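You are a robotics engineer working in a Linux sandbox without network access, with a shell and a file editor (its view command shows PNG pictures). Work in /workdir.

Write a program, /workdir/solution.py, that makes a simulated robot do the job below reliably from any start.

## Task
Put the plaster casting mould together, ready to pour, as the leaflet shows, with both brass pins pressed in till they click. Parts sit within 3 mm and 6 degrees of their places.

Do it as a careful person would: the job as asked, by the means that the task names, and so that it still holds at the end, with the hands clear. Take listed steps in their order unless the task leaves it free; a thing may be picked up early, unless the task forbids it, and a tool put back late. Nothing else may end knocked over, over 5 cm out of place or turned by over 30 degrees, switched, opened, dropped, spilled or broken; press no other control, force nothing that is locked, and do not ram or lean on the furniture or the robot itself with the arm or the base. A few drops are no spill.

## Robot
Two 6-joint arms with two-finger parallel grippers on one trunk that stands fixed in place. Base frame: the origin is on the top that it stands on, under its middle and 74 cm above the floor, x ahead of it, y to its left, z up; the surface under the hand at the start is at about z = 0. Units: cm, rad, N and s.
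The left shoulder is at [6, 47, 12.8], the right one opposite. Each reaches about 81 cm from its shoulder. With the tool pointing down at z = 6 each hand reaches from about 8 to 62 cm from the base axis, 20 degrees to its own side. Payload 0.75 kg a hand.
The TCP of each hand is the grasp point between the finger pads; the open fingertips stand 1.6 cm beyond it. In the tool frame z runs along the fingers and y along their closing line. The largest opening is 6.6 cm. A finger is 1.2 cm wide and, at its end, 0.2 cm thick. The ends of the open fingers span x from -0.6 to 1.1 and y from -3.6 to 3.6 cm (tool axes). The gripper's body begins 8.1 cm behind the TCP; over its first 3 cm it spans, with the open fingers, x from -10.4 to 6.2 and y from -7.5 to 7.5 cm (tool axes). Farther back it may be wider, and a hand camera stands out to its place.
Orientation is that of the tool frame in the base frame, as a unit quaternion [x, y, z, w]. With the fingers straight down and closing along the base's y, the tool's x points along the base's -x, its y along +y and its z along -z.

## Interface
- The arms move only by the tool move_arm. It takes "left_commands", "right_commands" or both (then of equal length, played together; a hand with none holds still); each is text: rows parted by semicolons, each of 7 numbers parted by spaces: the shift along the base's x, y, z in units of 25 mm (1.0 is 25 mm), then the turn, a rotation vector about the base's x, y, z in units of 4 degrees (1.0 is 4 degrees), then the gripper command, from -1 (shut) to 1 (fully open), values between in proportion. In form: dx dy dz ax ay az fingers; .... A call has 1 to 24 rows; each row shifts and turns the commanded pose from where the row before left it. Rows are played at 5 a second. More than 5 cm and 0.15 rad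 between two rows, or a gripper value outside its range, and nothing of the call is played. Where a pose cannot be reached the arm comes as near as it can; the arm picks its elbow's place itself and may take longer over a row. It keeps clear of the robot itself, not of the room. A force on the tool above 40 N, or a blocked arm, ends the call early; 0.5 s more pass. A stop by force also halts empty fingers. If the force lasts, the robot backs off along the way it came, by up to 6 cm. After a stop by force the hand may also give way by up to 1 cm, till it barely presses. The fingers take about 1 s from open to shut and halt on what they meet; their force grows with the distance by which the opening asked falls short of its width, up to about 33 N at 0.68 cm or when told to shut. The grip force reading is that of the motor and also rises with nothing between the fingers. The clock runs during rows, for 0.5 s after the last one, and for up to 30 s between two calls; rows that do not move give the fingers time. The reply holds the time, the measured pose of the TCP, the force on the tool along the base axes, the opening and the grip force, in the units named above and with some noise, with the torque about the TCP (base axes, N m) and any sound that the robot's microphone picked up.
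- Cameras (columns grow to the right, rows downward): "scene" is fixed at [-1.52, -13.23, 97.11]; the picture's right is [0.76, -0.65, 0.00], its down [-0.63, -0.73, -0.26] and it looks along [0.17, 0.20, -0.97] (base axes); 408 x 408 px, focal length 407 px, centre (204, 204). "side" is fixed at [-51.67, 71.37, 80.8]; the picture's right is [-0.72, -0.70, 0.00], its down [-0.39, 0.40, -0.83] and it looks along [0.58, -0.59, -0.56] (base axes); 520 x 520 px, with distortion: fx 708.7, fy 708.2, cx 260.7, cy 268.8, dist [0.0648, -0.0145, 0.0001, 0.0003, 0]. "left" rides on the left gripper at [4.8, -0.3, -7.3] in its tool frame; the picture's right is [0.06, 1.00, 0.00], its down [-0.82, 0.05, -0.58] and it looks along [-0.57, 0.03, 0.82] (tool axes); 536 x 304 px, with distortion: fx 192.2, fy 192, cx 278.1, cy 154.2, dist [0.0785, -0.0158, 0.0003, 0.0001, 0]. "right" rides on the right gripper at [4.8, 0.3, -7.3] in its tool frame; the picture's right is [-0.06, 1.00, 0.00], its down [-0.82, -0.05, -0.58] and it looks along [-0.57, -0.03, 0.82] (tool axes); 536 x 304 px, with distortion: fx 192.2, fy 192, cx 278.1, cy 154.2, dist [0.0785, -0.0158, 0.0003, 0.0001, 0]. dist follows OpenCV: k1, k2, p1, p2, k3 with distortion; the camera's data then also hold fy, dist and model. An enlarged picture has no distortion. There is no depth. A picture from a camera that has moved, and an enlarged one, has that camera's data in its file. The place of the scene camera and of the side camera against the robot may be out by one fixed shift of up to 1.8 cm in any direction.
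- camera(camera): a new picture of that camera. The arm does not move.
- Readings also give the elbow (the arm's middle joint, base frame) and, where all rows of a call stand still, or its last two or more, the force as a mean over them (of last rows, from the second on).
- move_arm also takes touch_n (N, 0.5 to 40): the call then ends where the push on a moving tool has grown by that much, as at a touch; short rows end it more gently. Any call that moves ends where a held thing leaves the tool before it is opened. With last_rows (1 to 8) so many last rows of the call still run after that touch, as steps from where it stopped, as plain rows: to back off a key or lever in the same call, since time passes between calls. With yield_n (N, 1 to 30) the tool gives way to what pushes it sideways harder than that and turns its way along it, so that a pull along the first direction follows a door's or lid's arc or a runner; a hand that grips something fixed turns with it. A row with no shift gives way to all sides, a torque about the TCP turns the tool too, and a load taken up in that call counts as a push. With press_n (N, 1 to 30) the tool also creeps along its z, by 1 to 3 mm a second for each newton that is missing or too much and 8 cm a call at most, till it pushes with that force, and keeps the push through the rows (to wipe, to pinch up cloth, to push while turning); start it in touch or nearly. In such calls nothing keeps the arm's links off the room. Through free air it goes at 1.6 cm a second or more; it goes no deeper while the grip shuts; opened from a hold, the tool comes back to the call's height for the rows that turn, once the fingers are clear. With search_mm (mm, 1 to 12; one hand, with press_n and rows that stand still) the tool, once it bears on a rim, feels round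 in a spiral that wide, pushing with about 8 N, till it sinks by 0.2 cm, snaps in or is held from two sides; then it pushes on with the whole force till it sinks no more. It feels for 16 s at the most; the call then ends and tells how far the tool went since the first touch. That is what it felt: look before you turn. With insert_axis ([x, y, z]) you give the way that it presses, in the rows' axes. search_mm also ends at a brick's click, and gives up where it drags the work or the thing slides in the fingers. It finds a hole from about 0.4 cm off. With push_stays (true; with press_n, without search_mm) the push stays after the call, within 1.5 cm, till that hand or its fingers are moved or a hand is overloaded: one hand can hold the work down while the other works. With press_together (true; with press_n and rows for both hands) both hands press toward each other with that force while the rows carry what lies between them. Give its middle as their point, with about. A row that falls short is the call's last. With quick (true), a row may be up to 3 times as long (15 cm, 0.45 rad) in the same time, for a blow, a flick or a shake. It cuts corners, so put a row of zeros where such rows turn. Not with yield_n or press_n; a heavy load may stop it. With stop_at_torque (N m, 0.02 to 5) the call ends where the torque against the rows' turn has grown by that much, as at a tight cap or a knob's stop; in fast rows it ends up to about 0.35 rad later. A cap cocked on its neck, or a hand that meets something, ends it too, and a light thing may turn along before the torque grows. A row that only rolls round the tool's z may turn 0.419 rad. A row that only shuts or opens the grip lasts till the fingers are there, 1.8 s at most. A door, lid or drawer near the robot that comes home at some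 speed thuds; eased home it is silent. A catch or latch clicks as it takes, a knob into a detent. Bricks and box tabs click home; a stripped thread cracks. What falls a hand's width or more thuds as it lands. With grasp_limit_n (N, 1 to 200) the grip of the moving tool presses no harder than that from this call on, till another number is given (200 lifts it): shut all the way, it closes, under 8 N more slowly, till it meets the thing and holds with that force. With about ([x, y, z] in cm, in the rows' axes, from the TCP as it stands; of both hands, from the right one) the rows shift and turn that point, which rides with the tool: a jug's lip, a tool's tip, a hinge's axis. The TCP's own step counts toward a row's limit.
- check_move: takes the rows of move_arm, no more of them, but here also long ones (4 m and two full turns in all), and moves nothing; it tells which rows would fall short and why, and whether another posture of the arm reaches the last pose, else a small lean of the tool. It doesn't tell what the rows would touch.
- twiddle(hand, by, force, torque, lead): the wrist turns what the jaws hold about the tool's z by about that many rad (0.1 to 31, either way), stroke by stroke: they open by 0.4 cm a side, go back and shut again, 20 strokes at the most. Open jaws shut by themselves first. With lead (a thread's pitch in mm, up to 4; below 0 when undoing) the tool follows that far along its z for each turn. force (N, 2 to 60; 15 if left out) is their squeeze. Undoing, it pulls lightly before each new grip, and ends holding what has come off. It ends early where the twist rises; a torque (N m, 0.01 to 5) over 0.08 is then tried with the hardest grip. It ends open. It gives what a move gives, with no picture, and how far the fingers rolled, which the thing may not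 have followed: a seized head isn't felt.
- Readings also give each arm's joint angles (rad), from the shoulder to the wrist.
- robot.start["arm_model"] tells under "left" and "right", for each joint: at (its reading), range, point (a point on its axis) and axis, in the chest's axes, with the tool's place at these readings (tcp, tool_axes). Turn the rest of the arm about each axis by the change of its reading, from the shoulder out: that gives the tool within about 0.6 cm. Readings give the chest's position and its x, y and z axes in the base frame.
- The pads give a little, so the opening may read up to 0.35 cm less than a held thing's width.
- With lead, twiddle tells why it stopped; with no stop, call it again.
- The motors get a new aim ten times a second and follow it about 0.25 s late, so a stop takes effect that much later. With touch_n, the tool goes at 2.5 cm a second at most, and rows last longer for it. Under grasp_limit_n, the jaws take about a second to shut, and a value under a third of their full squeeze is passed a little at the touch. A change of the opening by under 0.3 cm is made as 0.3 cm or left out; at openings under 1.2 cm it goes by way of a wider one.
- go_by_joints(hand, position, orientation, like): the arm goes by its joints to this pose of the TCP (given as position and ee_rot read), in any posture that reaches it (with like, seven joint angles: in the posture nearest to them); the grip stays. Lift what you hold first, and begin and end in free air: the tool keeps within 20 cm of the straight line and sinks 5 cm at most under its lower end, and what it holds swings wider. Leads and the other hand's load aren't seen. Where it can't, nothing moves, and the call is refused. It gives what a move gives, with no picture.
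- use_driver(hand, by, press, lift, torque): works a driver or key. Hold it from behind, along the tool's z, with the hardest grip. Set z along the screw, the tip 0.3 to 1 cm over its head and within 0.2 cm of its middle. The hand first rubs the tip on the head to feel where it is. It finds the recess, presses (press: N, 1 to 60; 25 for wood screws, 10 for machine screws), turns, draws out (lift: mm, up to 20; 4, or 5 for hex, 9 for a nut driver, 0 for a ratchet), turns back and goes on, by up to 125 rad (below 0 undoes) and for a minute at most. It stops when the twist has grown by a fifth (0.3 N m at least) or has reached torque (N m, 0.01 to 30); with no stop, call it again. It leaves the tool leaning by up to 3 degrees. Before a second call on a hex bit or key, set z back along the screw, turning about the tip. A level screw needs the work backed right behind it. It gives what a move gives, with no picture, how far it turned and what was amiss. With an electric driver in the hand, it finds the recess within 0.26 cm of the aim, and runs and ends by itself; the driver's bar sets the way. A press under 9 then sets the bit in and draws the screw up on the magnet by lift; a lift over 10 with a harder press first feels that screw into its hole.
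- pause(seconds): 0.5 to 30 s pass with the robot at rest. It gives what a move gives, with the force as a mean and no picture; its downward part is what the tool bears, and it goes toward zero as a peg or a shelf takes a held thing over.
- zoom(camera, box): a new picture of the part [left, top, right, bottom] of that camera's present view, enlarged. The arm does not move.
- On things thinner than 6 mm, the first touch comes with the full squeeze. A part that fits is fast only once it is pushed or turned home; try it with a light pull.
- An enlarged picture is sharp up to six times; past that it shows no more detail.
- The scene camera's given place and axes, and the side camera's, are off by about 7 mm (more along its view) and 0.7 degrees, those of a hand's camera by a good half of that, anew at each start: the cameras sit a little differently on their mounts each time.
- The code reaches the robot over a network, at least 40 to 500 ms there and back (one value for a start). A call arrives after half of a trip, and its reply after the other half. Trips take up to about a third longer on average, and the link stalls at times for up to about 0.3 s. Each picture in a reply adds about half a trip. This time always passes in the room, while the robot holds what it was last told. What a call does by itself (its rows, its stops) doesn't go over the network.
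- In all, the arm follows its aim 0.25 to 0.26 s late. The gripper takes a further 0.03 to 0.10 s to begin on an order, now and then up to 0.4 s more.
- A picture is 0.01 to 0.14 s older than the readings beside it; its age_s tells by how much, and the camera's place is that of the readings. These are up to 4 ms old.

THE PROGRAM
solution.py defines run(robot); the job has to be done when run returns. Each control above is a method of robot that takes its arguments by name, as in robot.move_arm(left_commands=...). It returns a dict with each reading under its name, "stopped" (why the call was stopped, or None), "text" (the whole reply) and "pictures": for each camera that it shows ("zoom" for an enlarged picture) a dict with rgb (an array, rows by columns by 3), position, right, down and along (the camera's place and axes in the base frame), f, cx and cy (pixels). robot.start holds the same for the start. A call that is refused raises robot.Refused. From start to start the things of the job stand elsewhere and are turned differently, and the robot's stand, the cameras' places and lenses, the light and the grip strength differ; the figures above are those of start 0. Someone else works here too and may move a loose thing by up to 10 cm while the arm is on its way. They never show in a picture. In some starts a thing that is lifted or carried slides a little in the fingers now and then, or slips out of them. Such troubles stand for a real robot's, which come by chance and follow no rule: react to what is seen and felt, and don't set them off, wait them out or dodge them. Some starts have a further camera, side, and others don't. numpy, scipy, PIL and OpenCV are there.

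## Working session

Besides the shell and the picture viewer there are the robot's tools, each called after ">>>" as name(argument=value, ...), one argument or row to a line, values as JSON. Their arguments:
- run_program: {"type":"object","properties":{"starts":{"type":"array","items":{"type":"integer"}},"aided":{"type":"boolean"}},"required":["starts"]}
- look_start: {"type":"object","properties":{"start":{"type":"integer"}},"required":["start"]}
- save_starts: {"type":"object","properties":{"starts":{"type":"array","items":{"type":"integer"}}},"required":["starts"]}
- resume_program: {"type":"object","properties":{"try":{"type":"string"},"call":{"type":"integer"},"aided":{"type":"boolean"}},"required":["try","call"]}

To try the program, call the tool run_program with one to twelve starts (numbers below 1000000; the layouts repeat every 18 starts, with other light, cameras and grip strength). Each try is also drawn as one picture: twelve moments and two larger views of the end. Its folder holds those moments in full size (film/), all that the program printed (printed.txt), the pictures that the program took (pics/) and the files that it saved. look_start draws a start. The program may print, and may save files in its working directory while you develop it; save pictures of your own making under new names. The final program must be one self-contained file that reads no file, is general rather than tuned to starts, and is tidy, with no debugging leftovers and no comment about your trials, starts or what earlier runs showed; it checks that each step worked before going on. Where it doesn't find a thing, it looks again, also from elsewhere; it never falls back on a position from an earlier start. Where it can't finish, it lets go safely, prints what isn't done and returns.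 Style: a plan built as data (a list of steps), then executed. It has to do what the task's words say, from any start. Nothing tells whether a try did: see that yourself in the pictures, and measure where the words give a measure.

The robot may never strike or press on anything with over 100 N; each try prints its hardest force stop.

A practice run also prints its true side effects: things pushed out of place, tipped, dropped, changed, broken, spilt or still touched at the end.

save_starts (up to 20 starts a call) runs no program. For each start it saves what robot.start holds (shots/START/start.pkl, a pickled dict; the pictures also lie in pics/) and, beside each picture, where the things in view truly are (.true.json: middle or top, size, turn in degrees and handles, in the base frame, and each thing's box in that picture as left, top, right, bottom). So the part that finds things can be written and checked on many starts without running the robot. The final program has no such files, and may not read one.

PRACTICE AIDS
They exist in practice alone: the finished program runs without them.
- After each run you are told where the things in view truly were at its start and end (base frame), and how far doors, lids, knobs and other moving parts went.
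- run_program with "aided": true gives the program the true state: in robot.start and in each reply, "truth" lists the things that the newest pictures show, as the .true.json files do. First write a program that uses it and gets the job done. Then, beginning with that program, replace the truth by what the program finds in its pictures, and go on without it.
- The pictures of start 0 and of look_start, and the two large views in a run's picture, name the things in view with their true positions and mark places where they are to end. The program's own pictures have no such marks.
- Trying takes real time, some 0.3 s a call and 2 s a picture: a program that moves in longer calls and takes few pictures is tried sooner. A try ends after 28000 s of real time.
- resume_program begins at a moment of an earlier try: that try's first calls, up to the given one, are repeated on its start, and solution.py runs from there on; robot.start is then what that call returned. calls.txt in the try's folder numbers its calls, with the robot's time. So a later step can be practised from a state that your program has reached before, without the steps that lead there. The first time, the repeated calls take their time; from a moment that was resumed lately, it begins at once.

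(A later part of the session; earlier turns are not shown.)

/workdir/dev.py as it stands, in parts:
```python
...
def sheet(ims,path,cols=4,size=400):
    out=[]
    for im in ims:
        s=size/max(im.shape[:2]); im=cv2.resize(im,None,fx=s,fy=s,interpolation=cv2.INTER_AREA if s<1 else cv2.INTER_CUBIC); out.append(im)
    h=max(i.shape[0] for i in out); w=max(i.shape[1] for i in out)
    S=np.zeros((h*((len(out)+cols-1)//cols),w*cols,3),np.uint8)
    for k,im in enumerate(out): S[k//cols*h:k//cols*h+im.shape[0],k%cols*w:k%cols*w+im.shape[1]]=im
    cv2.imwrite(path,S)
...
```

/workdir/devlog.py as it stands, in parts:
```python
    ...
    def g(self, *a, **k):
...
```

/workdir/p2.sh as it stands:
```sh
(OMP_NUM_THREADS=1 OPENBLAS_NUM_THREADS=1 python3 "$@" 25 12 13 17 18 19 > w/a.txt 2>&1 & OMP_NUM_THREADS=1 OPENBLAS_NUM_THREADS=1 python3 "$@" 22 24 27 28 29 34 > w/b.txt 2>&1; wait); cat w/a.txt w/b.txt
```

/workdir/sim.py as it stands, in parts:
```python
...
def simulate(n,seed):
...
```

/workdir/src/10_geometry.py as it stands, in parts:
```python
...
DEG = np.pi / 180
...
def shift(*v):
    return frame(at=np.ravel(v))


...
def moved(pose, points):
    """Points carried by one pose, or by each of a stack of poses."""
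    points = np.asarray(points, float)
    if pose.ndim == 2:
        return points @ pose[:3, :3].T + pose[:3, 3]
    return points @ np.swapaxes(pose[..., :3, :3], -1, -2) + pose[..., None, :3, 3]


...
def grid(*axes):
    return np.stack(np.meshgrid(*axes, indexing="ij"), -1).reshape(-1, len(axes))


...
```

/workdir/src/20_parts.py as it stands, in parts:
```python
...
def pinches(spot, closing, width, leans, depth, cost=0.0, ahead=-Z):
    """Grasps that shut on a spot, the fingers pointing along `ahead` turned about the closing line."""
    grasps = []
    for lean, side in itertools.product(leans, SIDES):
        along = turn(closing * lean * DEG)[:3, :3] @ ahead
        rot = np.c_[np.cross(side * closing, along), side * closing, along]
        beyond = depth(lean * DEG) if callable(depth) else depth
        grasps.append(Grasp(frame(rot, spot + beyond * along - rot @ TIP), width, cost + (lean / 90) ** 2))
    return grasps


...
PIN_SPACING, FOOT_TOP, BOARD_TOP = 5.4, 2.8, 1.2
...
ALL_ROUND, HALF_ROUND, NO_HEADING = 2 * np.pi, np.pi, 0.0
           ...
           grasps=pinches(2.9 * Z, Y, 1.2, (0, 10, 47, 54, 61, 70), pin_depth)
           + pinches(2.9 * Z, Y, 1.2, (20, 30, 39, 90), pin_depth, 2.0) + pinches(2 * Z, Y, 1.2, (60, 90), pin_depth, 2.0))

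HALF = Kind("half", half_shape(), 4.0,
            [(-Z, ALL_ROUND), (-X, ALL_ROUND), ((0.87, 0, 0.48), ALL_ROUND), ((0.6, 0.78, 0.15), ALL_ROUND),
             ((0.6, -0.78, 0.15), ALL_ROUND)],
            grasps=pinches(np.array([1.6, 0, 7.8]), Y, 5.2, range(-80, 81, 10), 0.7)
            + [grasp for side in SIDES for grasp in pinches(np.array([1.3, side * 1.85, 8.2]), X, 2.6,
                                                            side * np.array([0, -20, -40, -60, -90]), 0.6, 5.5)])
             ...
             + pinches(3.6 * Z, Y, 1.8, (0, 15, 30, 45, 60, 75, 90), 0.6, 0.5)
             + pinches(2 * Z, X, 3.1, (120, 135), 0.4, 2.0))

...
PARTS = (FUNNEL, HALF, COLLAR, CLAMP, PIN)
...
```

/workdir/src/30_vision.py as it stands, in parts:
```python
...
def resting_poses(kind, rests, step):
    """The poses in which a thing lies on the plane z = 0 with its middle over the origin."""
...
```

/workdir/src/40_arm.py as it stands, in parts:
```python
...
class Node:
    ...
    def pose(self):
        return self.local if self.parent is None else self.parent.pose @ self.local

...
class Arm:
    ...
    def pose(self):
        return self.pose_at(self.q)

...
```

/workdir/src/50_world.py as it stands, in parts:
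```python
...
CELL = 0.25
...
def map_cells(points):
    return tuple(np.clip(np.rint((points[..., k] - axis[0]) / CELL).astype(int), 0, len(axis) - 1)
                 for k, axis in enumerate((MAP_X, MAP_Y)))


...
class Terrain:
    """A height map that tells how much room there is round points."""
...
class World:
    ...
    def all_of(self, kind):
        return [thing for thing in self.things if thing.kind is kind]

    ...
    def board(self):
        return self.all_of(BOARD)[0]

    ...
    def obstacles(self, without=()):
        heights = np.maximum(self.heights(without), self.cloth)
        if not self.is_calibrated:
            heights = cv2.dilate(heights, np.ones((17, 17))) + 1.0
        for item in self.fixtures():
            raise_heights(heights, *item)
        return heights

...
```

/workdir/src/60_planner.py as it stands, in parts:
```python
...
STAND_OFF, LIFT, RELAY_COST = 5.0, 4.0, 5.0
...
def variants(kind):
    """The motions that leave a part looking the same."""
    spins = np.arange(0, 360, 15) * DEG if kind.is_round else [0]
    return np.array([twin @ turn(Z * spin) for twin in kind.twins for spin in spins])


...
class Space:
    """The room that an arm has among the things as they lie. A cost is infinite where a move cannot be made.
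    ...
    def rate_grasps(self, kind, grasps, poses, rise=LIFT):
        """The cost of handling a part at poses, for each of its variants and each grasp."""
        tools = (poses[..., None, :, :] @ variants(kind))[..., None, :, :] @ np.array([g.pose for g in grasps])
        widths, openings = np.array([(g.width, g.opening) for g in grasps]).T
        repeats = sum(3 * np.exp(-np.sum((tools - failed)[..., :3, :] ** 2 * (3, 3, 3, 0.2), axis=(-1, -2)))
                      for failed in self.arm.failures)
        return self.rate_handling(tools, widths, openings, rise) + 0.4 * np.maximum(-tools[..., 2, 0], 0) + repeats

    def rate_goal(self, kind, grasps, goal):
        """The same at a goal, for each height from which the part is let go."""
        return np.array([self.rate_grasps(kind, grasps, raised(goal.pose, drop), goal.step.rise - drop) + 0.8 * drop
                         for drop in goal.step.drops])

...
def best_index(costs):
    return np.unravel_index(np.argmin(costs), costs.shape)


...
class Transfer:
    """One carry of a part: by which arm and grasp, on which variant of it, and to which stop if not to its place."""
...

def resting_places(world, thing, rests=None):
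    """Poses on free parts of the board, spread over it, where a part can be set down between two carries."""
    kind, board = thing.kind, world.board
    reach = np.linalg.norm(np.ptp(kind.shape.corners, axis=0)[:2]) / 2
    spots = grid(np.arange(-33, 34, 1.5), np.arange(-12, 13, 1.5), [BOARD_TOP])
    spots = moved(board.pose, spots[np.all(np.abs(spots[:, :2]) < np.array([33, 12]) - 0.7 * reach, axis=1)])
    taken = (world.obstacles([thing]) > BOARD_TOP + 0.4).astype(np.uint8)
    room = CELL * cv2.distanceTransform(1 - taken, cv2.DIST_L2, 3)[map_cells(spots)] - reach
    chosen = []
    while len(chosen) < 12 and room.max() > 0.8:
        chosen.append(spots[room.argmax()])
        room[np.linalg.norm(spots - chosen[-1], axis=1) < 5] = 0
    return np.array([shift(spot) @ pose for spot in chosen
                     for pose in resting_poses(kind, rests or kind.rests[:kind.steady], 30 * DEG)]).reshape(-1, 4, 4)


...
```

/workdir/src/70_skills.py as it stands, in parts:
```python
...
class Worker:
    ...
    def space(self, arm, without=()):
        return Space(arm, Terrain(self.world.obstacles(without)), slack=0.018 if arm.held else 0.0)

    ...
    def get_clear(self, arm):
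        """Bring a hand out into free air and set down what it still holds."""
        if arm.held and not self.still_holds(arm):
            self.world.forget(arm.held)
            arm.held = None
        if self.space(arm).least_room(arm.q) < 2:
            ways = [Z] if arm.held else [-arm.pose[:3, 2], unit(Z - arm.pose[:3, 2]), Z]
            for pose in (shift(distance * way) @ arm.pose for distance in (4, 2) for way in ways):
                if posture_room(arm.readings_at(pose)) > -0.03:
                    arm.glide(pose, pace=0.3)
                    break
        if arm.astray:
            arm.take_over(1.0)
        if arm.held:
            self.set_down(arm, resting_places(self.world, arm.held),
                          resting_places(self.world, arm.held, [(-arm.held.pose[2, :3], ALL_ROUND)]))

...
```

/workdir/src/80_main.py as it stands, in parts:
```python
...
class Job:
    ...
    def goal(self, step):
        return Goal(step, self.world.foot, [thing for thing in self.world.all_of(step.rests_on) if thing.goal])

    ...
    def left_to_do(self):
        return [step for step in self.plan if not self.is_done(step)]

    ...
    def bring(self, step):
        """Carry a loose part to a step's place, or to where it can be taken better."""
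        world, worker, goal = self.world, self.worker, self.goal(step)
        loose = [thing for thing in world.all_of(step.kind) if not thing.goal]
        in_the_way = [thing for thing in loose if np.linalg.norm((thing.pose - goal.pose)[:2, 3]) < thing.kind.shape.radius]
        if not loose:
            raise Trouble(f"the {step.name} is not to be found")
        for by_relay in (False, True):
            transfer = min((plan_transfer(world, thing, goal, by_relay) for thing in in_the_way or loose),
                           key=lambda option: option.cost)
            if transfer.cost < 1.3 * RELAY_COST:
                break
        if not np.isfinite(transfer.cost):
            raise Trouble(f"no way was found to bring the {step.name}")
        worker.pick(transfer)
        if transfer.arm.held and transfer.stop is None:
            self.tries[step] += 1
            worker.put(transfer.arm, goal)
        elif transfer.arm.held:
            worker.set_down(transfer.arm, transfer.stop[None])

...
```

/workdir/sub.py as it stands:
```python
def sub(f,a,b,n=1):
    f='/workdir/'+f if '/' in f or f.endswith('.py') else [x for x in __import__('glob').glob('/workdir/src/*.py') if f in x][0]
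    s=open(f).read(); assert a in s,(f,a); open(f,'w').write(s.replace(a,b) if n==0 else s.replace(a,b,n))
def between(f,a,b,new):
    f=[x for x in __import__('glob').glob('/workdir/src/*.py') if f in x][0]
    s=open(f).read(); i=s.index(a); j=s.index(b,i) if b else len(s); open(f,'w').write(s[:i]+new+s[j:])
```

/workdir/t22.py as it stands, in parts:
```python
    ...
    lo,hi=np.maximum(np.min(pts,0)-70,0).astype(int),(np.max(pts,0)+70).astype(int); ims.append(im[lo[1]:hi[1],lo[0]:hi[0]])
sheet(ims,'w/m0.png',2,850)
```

```bash
cd /workdir && cat > t20.py <<'EOF'
from sim import *
def topview(w,marks=()):
    h=w.obstacles(); im=cv2.applyColorMap(np.clip(np.sqrt(h/16)*255,0,255).astype(np.uint8),cv2.COLORMAP_TURBO)
    for t in w.things:
        if t.kind in PARTS and not t.goal:
            r,c=map_cells(t.middle); cv2.putText(im,t.kind.name[:2],(int(c)+5,int(r)-5),0,.4,(255,255,255),1)
    return im[30:400,100:540]
ims=[]
for n in sys.argv[1:]:
    job=simulate(int(n),0); ims.append(topview(job.world)); cv2.putText(ims[-1],n,(5,15),0,.5,(255,255,255),1)
    st=job.left_to_do()
    if st:
        w=job.world; step=st[0]
        for t in w.all_of(step.kind):
            if t.goal: continue
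            ter=Terrain(w.obstacles([t])); print('   ',t.kind.name,t.middle,'z',t.pose[:3,2],'x',t.pose[:3,0],[ (np.isfinite(c:=Space(a,ter).rate_grasps(t.kind,t.kind.grasps,t.pose)).sum(),round(c.min(),1)) for a in w.arms],'give',[(np.isfinite(c:=Space(a,ter).rate_goal(t.kind,t.kind.grasps,job.goal(step))).sum(),round(c.min(),1)) for a in w.arms])
sheet(ims,'w/m0.png',cols=3,size=600)
EOF
python3 t20.py 25 12 13 19 24 27 29 22 28 | cut -c1-220
```

```text
25 (7) s0 5s pi:r47w1c0.8 pi:r70w1c2.8 ha:r60w5c7.1> ha:r60w5c0.5 [no way was found to bring the second half] [no way was found to bring the second half] [no way was found to bring the second half] [no way was found to b
    half [69.33 11.62  5.64] z [ 0.2  -0.02  0.98] x [ 0.5  -0.86 -0.12] [(np.int64(0), np.float64(inf)), (np.int64(4), np.float64(0.2))] give [(np.int64(8), np.float64(0.0)), (np.int64(0), np.float64(inf))]
12 (12) s0 13s pi:r90w1c13.0> pi:r61w1c3.2 [no way was found to bring the second pin] [no way was found to bring the second pin] [no way was found to bring the second pin] [no way was found to bring the second pin] [no w
    pin [  4.05 -12.46   0.6 ] z [-0.13  0.99  0.  ] x [-0.  0. -1.] [(np.int64(0), np.float64(inf)), (np.int64(0), np.float64(inf))] give [(np.int64(314), np.float64(0.4)), (np.int64(345), np.float64(0.4))]
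13 (13) s0 14s pi:r54w1c3.4 pi:r90w1c21.0> pi:r54w1c2.0 ha:l30w5c2.1 ha:r30w5c1.1 cl:l28w3c5.7 [no way was found to bring the second clamp] [no way was found to bring the second clamp] [no way was found to bring the seco
    clamp [ 4.35 12.07  1.55] z [-0.95 -0.3  -0.01] x [ 0.01  0.01 -1.  ] [(np.int64(0), np.float64(inf)), (np.int64(0), np.float64(inf))] give [(np.int64(152), np.float64(0.0)), (np.int64(97), np.float64(0.1))]
19 (1) s0 12s pi:l54w1c4.1 pi:r90w1c12.4> pi:r54w1c2.0 ha:r80w5c4.2 ha:l40w3c12.3> ha:r40w5c1.6 cl:l28w3c5.8 [no way was found to bring the second clamp] [no way was found to bring the second clamp] [no way was found to 
    clamp [ 2.83 24.2   1.55] z [-0.9  -0.44  0.  ] x [ 0. -0. -1.] [(np.int64(0), np.float64(inf)), (np.int64(0), np.float64(inf))] give [(np.int64(146), np.float64(0.5)), (np.int64(112), np.float64(0.8))]
24 (6) s0 10s pi:l61w1c4.4 [no way was found to bring the second pin] [no way was found to bring the second pin] [no way was found to bring the second pin] [no way was found to bring the second pin] [no way was found to 
    pin [ 35.4 -14.    0.6] z [-0.33  0.94  0.  ] x [-0.  0. -1.] [(np.int64(0), np.float64(inf)), (np.int64(0), np.float64(inf))] give [(np.int64(207), np.float64(0.4)), (np.int64(0), np.float64(inf))]
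27 (9) s0 10s pi:l54w1c10.0 [no way was found to bring the second pin] [no way was found to bring the second pin] [no way was found to bring the second pin] [no way was found to bring the second pin] [no way was found to
    pin [39.   -4.01  0.6 ] z [0.05 1.   0.  ] x [ 0.  0. -1.] [(np.int64(0), np.float64(inf)), (np.int64(0), np.float64(inf))] give [(np.int64(175), np.float64(0.4)), (np.int64(0), np.float64(inf))]
29 (11) s0 12s pi:r61w1c12.9> pi:r47w1c1.8 [no way was found to bring the second pin] [no way was found to bring the second pin] [no way was found to bring the second pin] [no way was found to bring the second pin] [no w
    pin [33.25 -1.21  0.6 ] z [-0.04  1.   -0.  ] x [ 0. -0. -1.] [(np.int64(0), np.float64(inf)), (np.int64(0), np.float64(inf))] give [(np.int64(205), np.float64(0.4)), (np.int64(116), np.float64(0.4))]
22 (4) s0 10s pi:l47w1c1.8 pi:r61w1c18.8 ha:r10w5c1.8 ha:l10w5c5.2> ha:r30w5c0.2 cl:l30w2c10.5> cl:r28w3c4.9 cl:l90w2c17.7> cl:r45w2c6.6 co:r15w5c0.0 fu:r15w5c0.0
28 (10) s0 8s pi:r70w1c4.4 pi:r70w1c3.3 ha:l80w5c1.8 ha:r60w3c17.5> ha:l0w5c6.2> ha:r40w5c1.2 cl:l28w3c5.7 cl:l120w3c15.4> cl:r45w3c1.6 co:r15w5c0.0 fu:r15w5c0.0
```

View /workdir/w/m0.png

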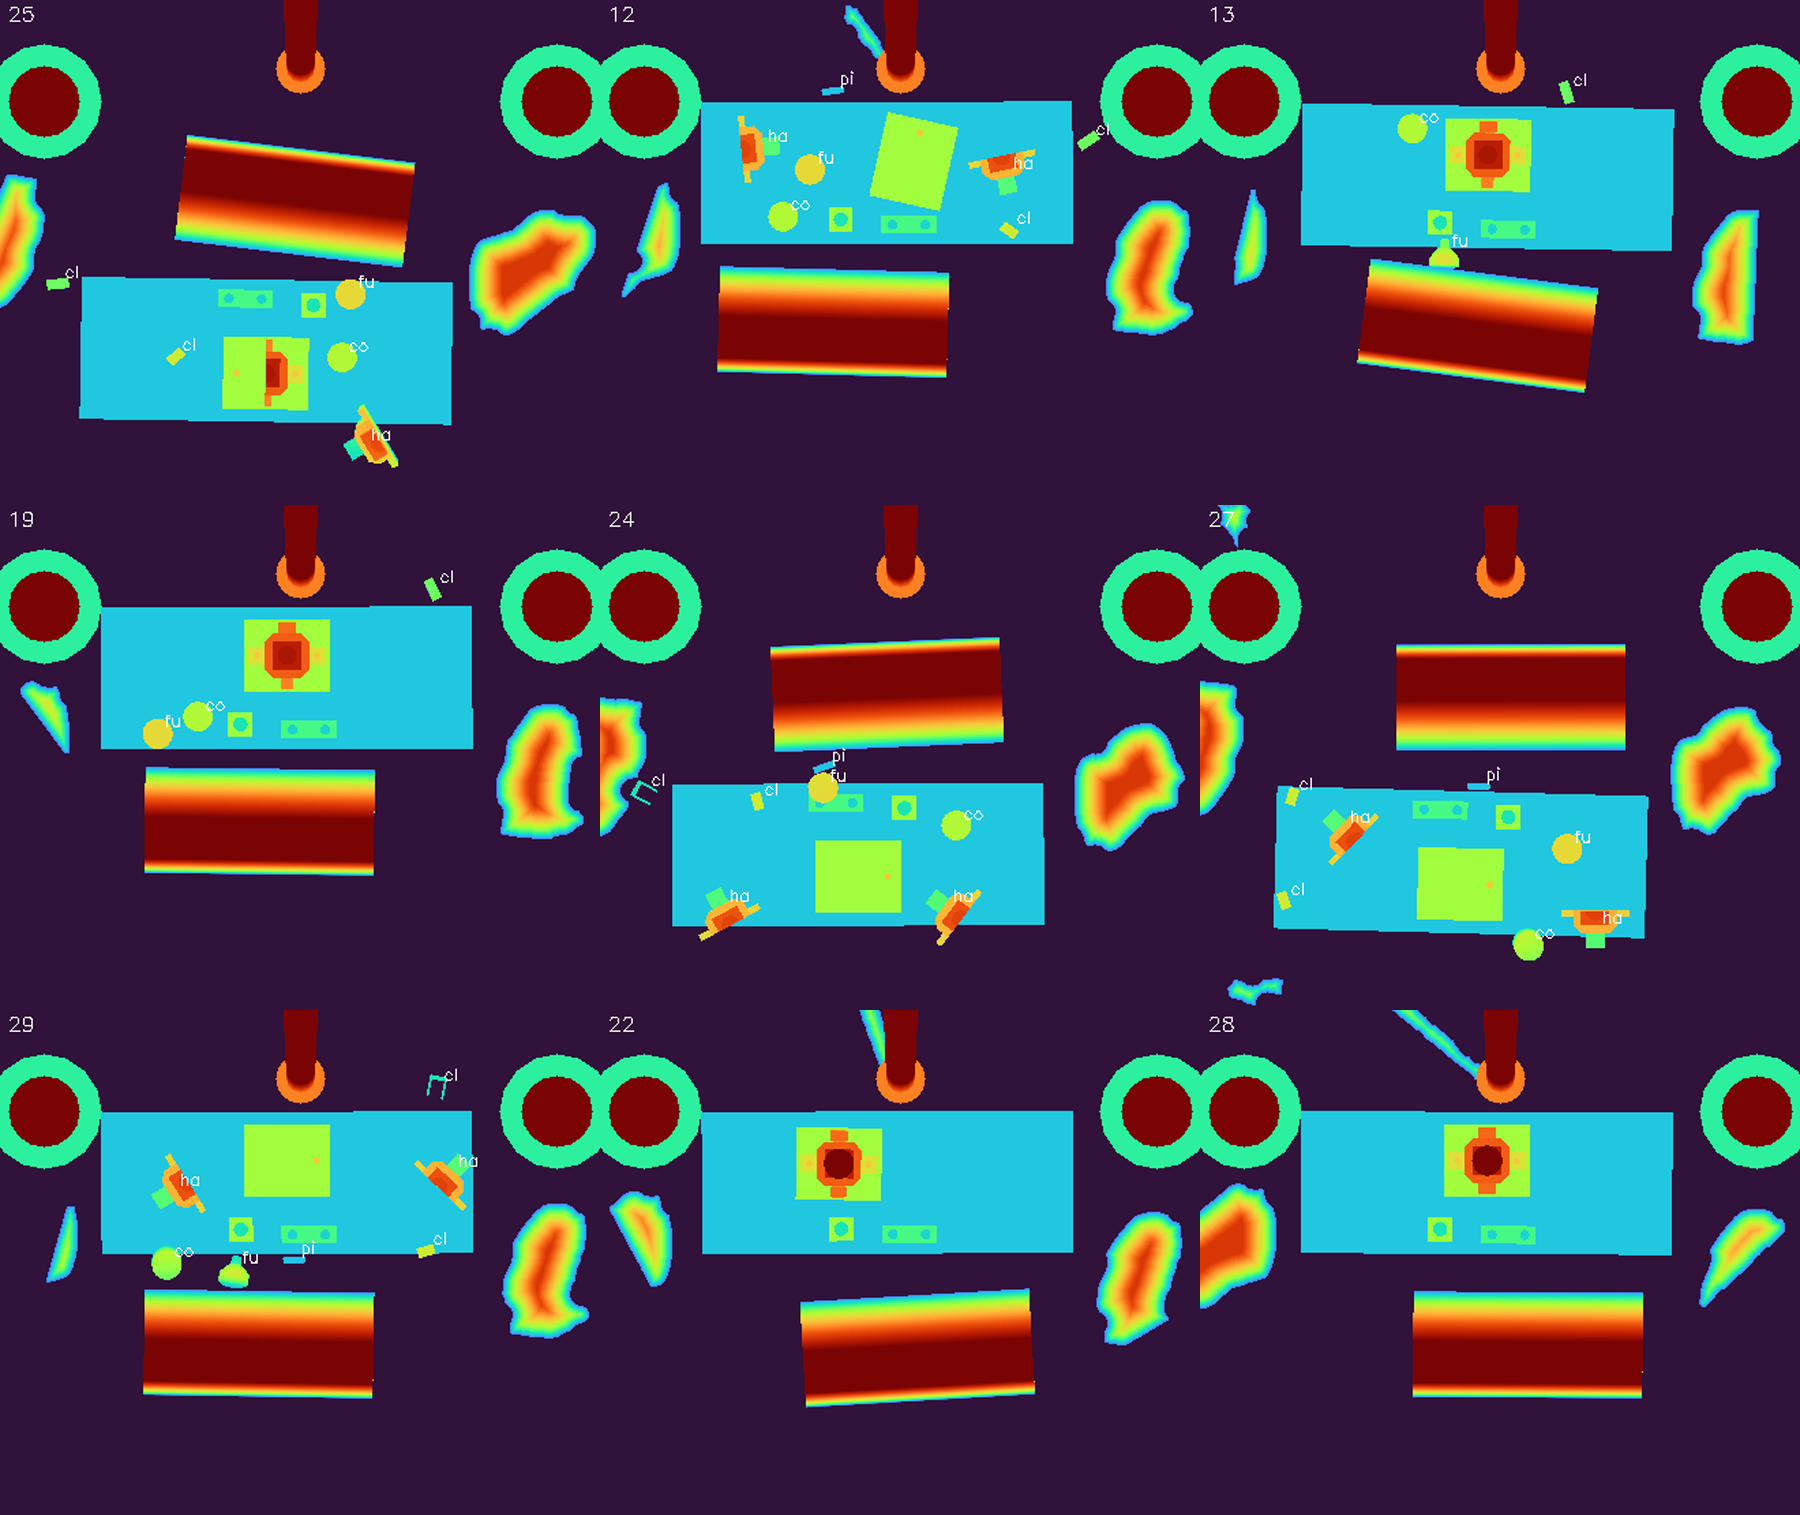

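```bash
cd /workdir && cat > e1.py <<'EOF'
from sub import *
sub('20_', """           + pinches(2.9 * Z, Y, 1.2, (20, 30, 39, 90), pin_depth, 2.0) + pinches(2 * Z, Y, 1.2, (60, 90), pin_depth, 2.0))""",
"""           + pinches(2.9 * Z, Y, 1.2, (20, 30, 39, 80), pin_depth, 2.0)
           + pinches(2 * Z, Y, 1.2, (60, 90), pin_depth, 1.0)
           + pinches(2 * Z, Z, 4.0, (0,), 0.15, 1.0, ahead=-X))""")
sub('20_', """             + pinches(2 * Z, X, 3.1, (120, 135), 0.4, 2.0))""",
"""             + pinches(2 * Z, X, 3.1, (105, 120, 135, 150, 180), 0.4)
             + pinches(np.array([0.6, 0, 3.6]), Y, 1.8, (105, 120, 135, 150), 0.6)
             + pinches(np.array([1.2, 0, 2]), Z, 4.0, range(-135, 136, 15), 0.45, 2.0, ahead=-X))""")
sub('20_', "width, cost + (lean / 90) ** 2))", "width, cost + min(abs(lean) / 90, 1) ** 2))")
between('60_', "def resting_places", None, '''def resting_places(world, thing, spacing=9.0, rests=None):
    """Poses on free parts of the board, some way apart, where a part can be set down between two carries."""
    kind, poses = thing.kind, []
    free = np.abs(world.obstacles([thing]) - BOARD_TOP) < 0.4
    room = CELL * cv2.distanceTransform(free.astype(np.uint8), cv2.DIST_L2, 3)
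    spots = moved(world.board.pose, grid(np.arange(-33, 34), np.arange(-12, 13), [BOARD_TOP]))
    for lying in resting_poses(kind, rests or kind.rests[:kind.steady], 30 * DEG):
        rooms = room[map_cells(spots[:, None] + moved(lying, np.vstack([kind.shape.corners, kind.shape.inner])))].min(1)
        while rooms.max() > (0.7 if kind is HALF else 2.0):
            spot = spots[rooms.argmax()]
            poses.append(shift(spot) @ lying)
            rooms[np.linalg.norm(spots - spot, axis=1) < spacing] = 0
    return np.reshape(poses, (-1, 4, 4))


def plan_transfer(world, thing, goal, stops=(), ignoring=()):
    """The best next carry of a part: straight to its goal or by way of some stops; with no goal, just to a stop."""
    kind, terrain = thing.kind, Terrain(world.obstacles([thing, *ignoring]))
    spaces, flaws = [Space(arm, terrain) for arm in world.arms], np.array([g.cost for g in kind.grasps])
    take = np.array([space.rate_grasps(kind, kind.grasps, thing.pose) for space in spaces]) + flaws
    give = np.full_like(take[:, 0], np.inf)
    if goal:
        give = np.array([space.rate_goal(kind, kind.grasps, goal).min(axis=(0, 1)) for space in spaces])
    onward = give
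    if len(stops) and np.isfinite(take).any():
        there = np.array([space.rate_grasps(kind, kind.grasps, stops).min(1) for space in spaces])
        for _ in range(2):
            beyond = (there + flaws + onward[:, None]).min(axis=(0, 2))[:, None] if goal else 0.0
            via = there + RELAY_COST + beyond
            onward = np.minimum(give, via.min(1))
    total = take + onward[:, None]
    hand, variant, grasp = best_index(total)
    stop = stops[via[hand, :, grasp].argmin()] if onward[hand, grasp] < give[hand, grasp] else None
    return Transfer(total.min(), thing, world.arms[hand], variants(kind)[variant], kind.grasps[grasp], stop)


def cheapest(transfers):
    return min(transfers, key=lambda transfer: transfer.cost)


def plan_delivery(world, things, goal, ignoring=()):
    """The best next carry of any of some parts toward a goal, with ever more stops to choose from till it is good."""
    best = cheapest(plan_transfer(world, thing, goal, (), ignoring) for thing in things)
    for spacing, good in ((9.0, 1.3 * RELAY_COST), (4.0, 3 * RELAY_COST)):
        if best.cost > good:
            best = cheapest(plan_transfer(world, thing, goal, resting_places(world, thing, spacing), ignoring)
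                            for thing in things)
    return best


def plan_move(world, things, goal):
    """The best next carry for a goal: that of one of the parts meant for it, or of another that is in their way."""
    best = plan_delivery(world, things, goal)
    loose = [other for other in world.things if other.kind in PARTS and not other.goal]
    if best.cost < 2.5 * RELAY_COST or plan_delivery(world, things, goal, loose).cost > best.cost - RELAY_COST:
        return best
    sites = np.array([thing.middle for thing in things] + [goal.pose[:3, 3]])
    for other in loose:
        distances = np.linalg.norm(sites - other.middle, axis=1)
        if distances[distances > 0].min() < 16:
            stops = resting_places(world, other)
            stops = stops[np.linalg.norm(stops[:, None, :3, 3] - sites, axis=2).min(1) > 18]
            clearing = plan_transfer(world, other, None, stops)
            gain = plan_delivery(world, [thing for thing in things if thing is not other], goal, [other]).cost
            clearing.cost += min(gain, 100.0)
            best = cheapest([best, clearing])
    return best
''')
between('80_', "        for by_relay in (False, True):", "        if not np.isfinite(transfer.cost):", "        transfer = plan_move(world, in_the_way or loose, goal)\n")
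sub('70_', "resting_places(self.world, arm.held, [(-arm.held.pose[2, :3], ALL_ROUND)]))", "resting_places(self.world, arm.held, 4.0, [(-arm.held.pose[2, :3], ALL_ROUND)]))")
sub('60_', """            gain = plan_delivery(world, [thing for thing in things if thing is not other], goal, [other]).cost
            clearing.cost += min(gain, 100.0)
""", """            clearing.cost += min(plan_delivery(world, things, goal, [other]).cost, 100.0)
""")
sub('60_', """        distances = np.linalg.norm(sites - other.middle, axis=1)
        if distances[distances > 0].min() < 16:
""", """        if other not in things and np.linalg.norm(sites - other.middle, axis=1).min() < 16:
""")
EOF
python3 e1.py; sed -i 's/^    dev.print=lambda.*/    dev.print=lambda *a:(m:="["+" ".join(map(str,a)).replace("Looking afresh, since ","")+"]") in OUT[-1:] or OUT.append(m)/' sim.py; sh p2.sh sim.py
```

```text
25 (7) s0 9s pi:r47w1c0.8 pi:r70w1c2.8 ha:r60w5c7.1> ha:r60w5c0.5 ha:l70w5c10.8> ha:r70w5c2.3 cl:r30w3c0.9 cl:r75w2c13.7 co:l60w5c4.1 fu:r45w5c0.2
12 (12) s0 20s pi:r80w1c13.8> pi:r54w1c2.2 pi:r90w4c16.4> pi:r47w1c2.1 ha:r20w5c0.3 ha:l10w5c0.0 cl:l22w3c4.4 cl:l120w2c11.9> cl:l45w2c5.9 co:r15w5c0.0 fu:r15w5c0.1
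13 (13) s0 16s pi:r54w1c3.4 pi:r90w4c8.6> pi:r47w1c2.0 [the right arm has no clear way] ha:l30w5c2.1 ha:r30w5c1.1 cl:l28w3c5.7 cl:l135w2c13.2> cl:l45w2c6.7> cl:r15w3c0.5 co:r15w5c0.0 fu:r90w5c3.1
17 (17) s0 7s pi:r47w1c1.1 pi:r61w1c2.5 ha:l40w3c6.3 ha:r40w5c1.1 cl:l28w3c5.8 cl:l45w2c6.7 co:r15w5c0.0 fu:r75w5c2.7
18 (0) s0 4s pi:r61w1c2.6 pi:r70w1c2.2 ha:r70w5c1.2 ha:l80w5c5.4 cl:l28w3c5.7 cl:l15w3c0.8 co:r15w5c0.0 fu:r45w5c0.4
19 (1) s0 14s pi:l54w1c4.1 pi:r90w1c11.5> pi:r47w1c2.0 ha:r80w5c4.2 ha:l40w3c12.3> ha:r40w5c1.3 cl:l28w3c5.7 cl:l135w2c13.2> cl:l45w2c6.7 co:r15w5c0.0 fu:r15w5c0.0
22 (4) s0 13s pi:l47w1c1.8 pi:l90w4c9.4> pi:l54w1c2.0 ha:r10w5c1.8 ha:l10w5c5.2> ha:r30w5c0.2 cl:l30w2c8.6> cl:r19w3c3.0 cl:l105w2c12.2> cl:r60w2c6.2 co:r15w5c0.0 fu:r15w5c0.0
24 (6) s0 30s pi:l61w1c4.4 fu:r0w5c10.3> pi:r70w1c5.3 ha:r20w5c5.7> ha:r60w5c0.5 ha:l40w3c18.0> ha:r60w5c6.4 cl:r30w3c0.6 cl:r105w3c20.7> cl:r90w4c14.7> cl:r75w2c6.9 co:l60w5c4.2 fu:r45w5c0.2
27 (9) s0 25s pi:l90w4c8.0> pi:l47w1c2.0 pi:r90w4c10.8> pi:r47w1c1.8 ha:r40w3c6.4 ha:l40w5c12.5> ha:r50w5c7.3 cl:r30w3c0.6 cl:r30w2c17.7> cl:r75w2c11.5 co:l60w5c3.0 fu:r60w5c6.2
28 (10) s0 9s pi:r70w1c4.4 pi:r70w1c3.3 ha:l80w5c1.8 ha:r60w3c12.2> ha:r40w5c1.1 cl:l28w3c5.7 cl:l120w3c13.4> cl:r60w3c2.2 co:r15w5c0.0 fu:r15w5c0.0
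29 (11) s0 12s pi:r90w4c10.8> pi:r47w1c1.8 pi:r61w1c13.0> pi:r47w1c2.0 ha:l20w3c5.7 ha:r40w5c1.0 cl:l28w3c5.7 cl:l135w3c10.1> cl:r60w3c2.7 co:r15w5c0.0 fu:r60w5c2.6
34 (16) s0 8s pi:r61w1c2.1 pi:r60w1c3.3 ha:l70w5c3.7 ha:r40w5c1.1 cl:l28w3c5.7 cl:l15w3c0.8 co:r15w5c0.0 fu:r15w5c0.0
```

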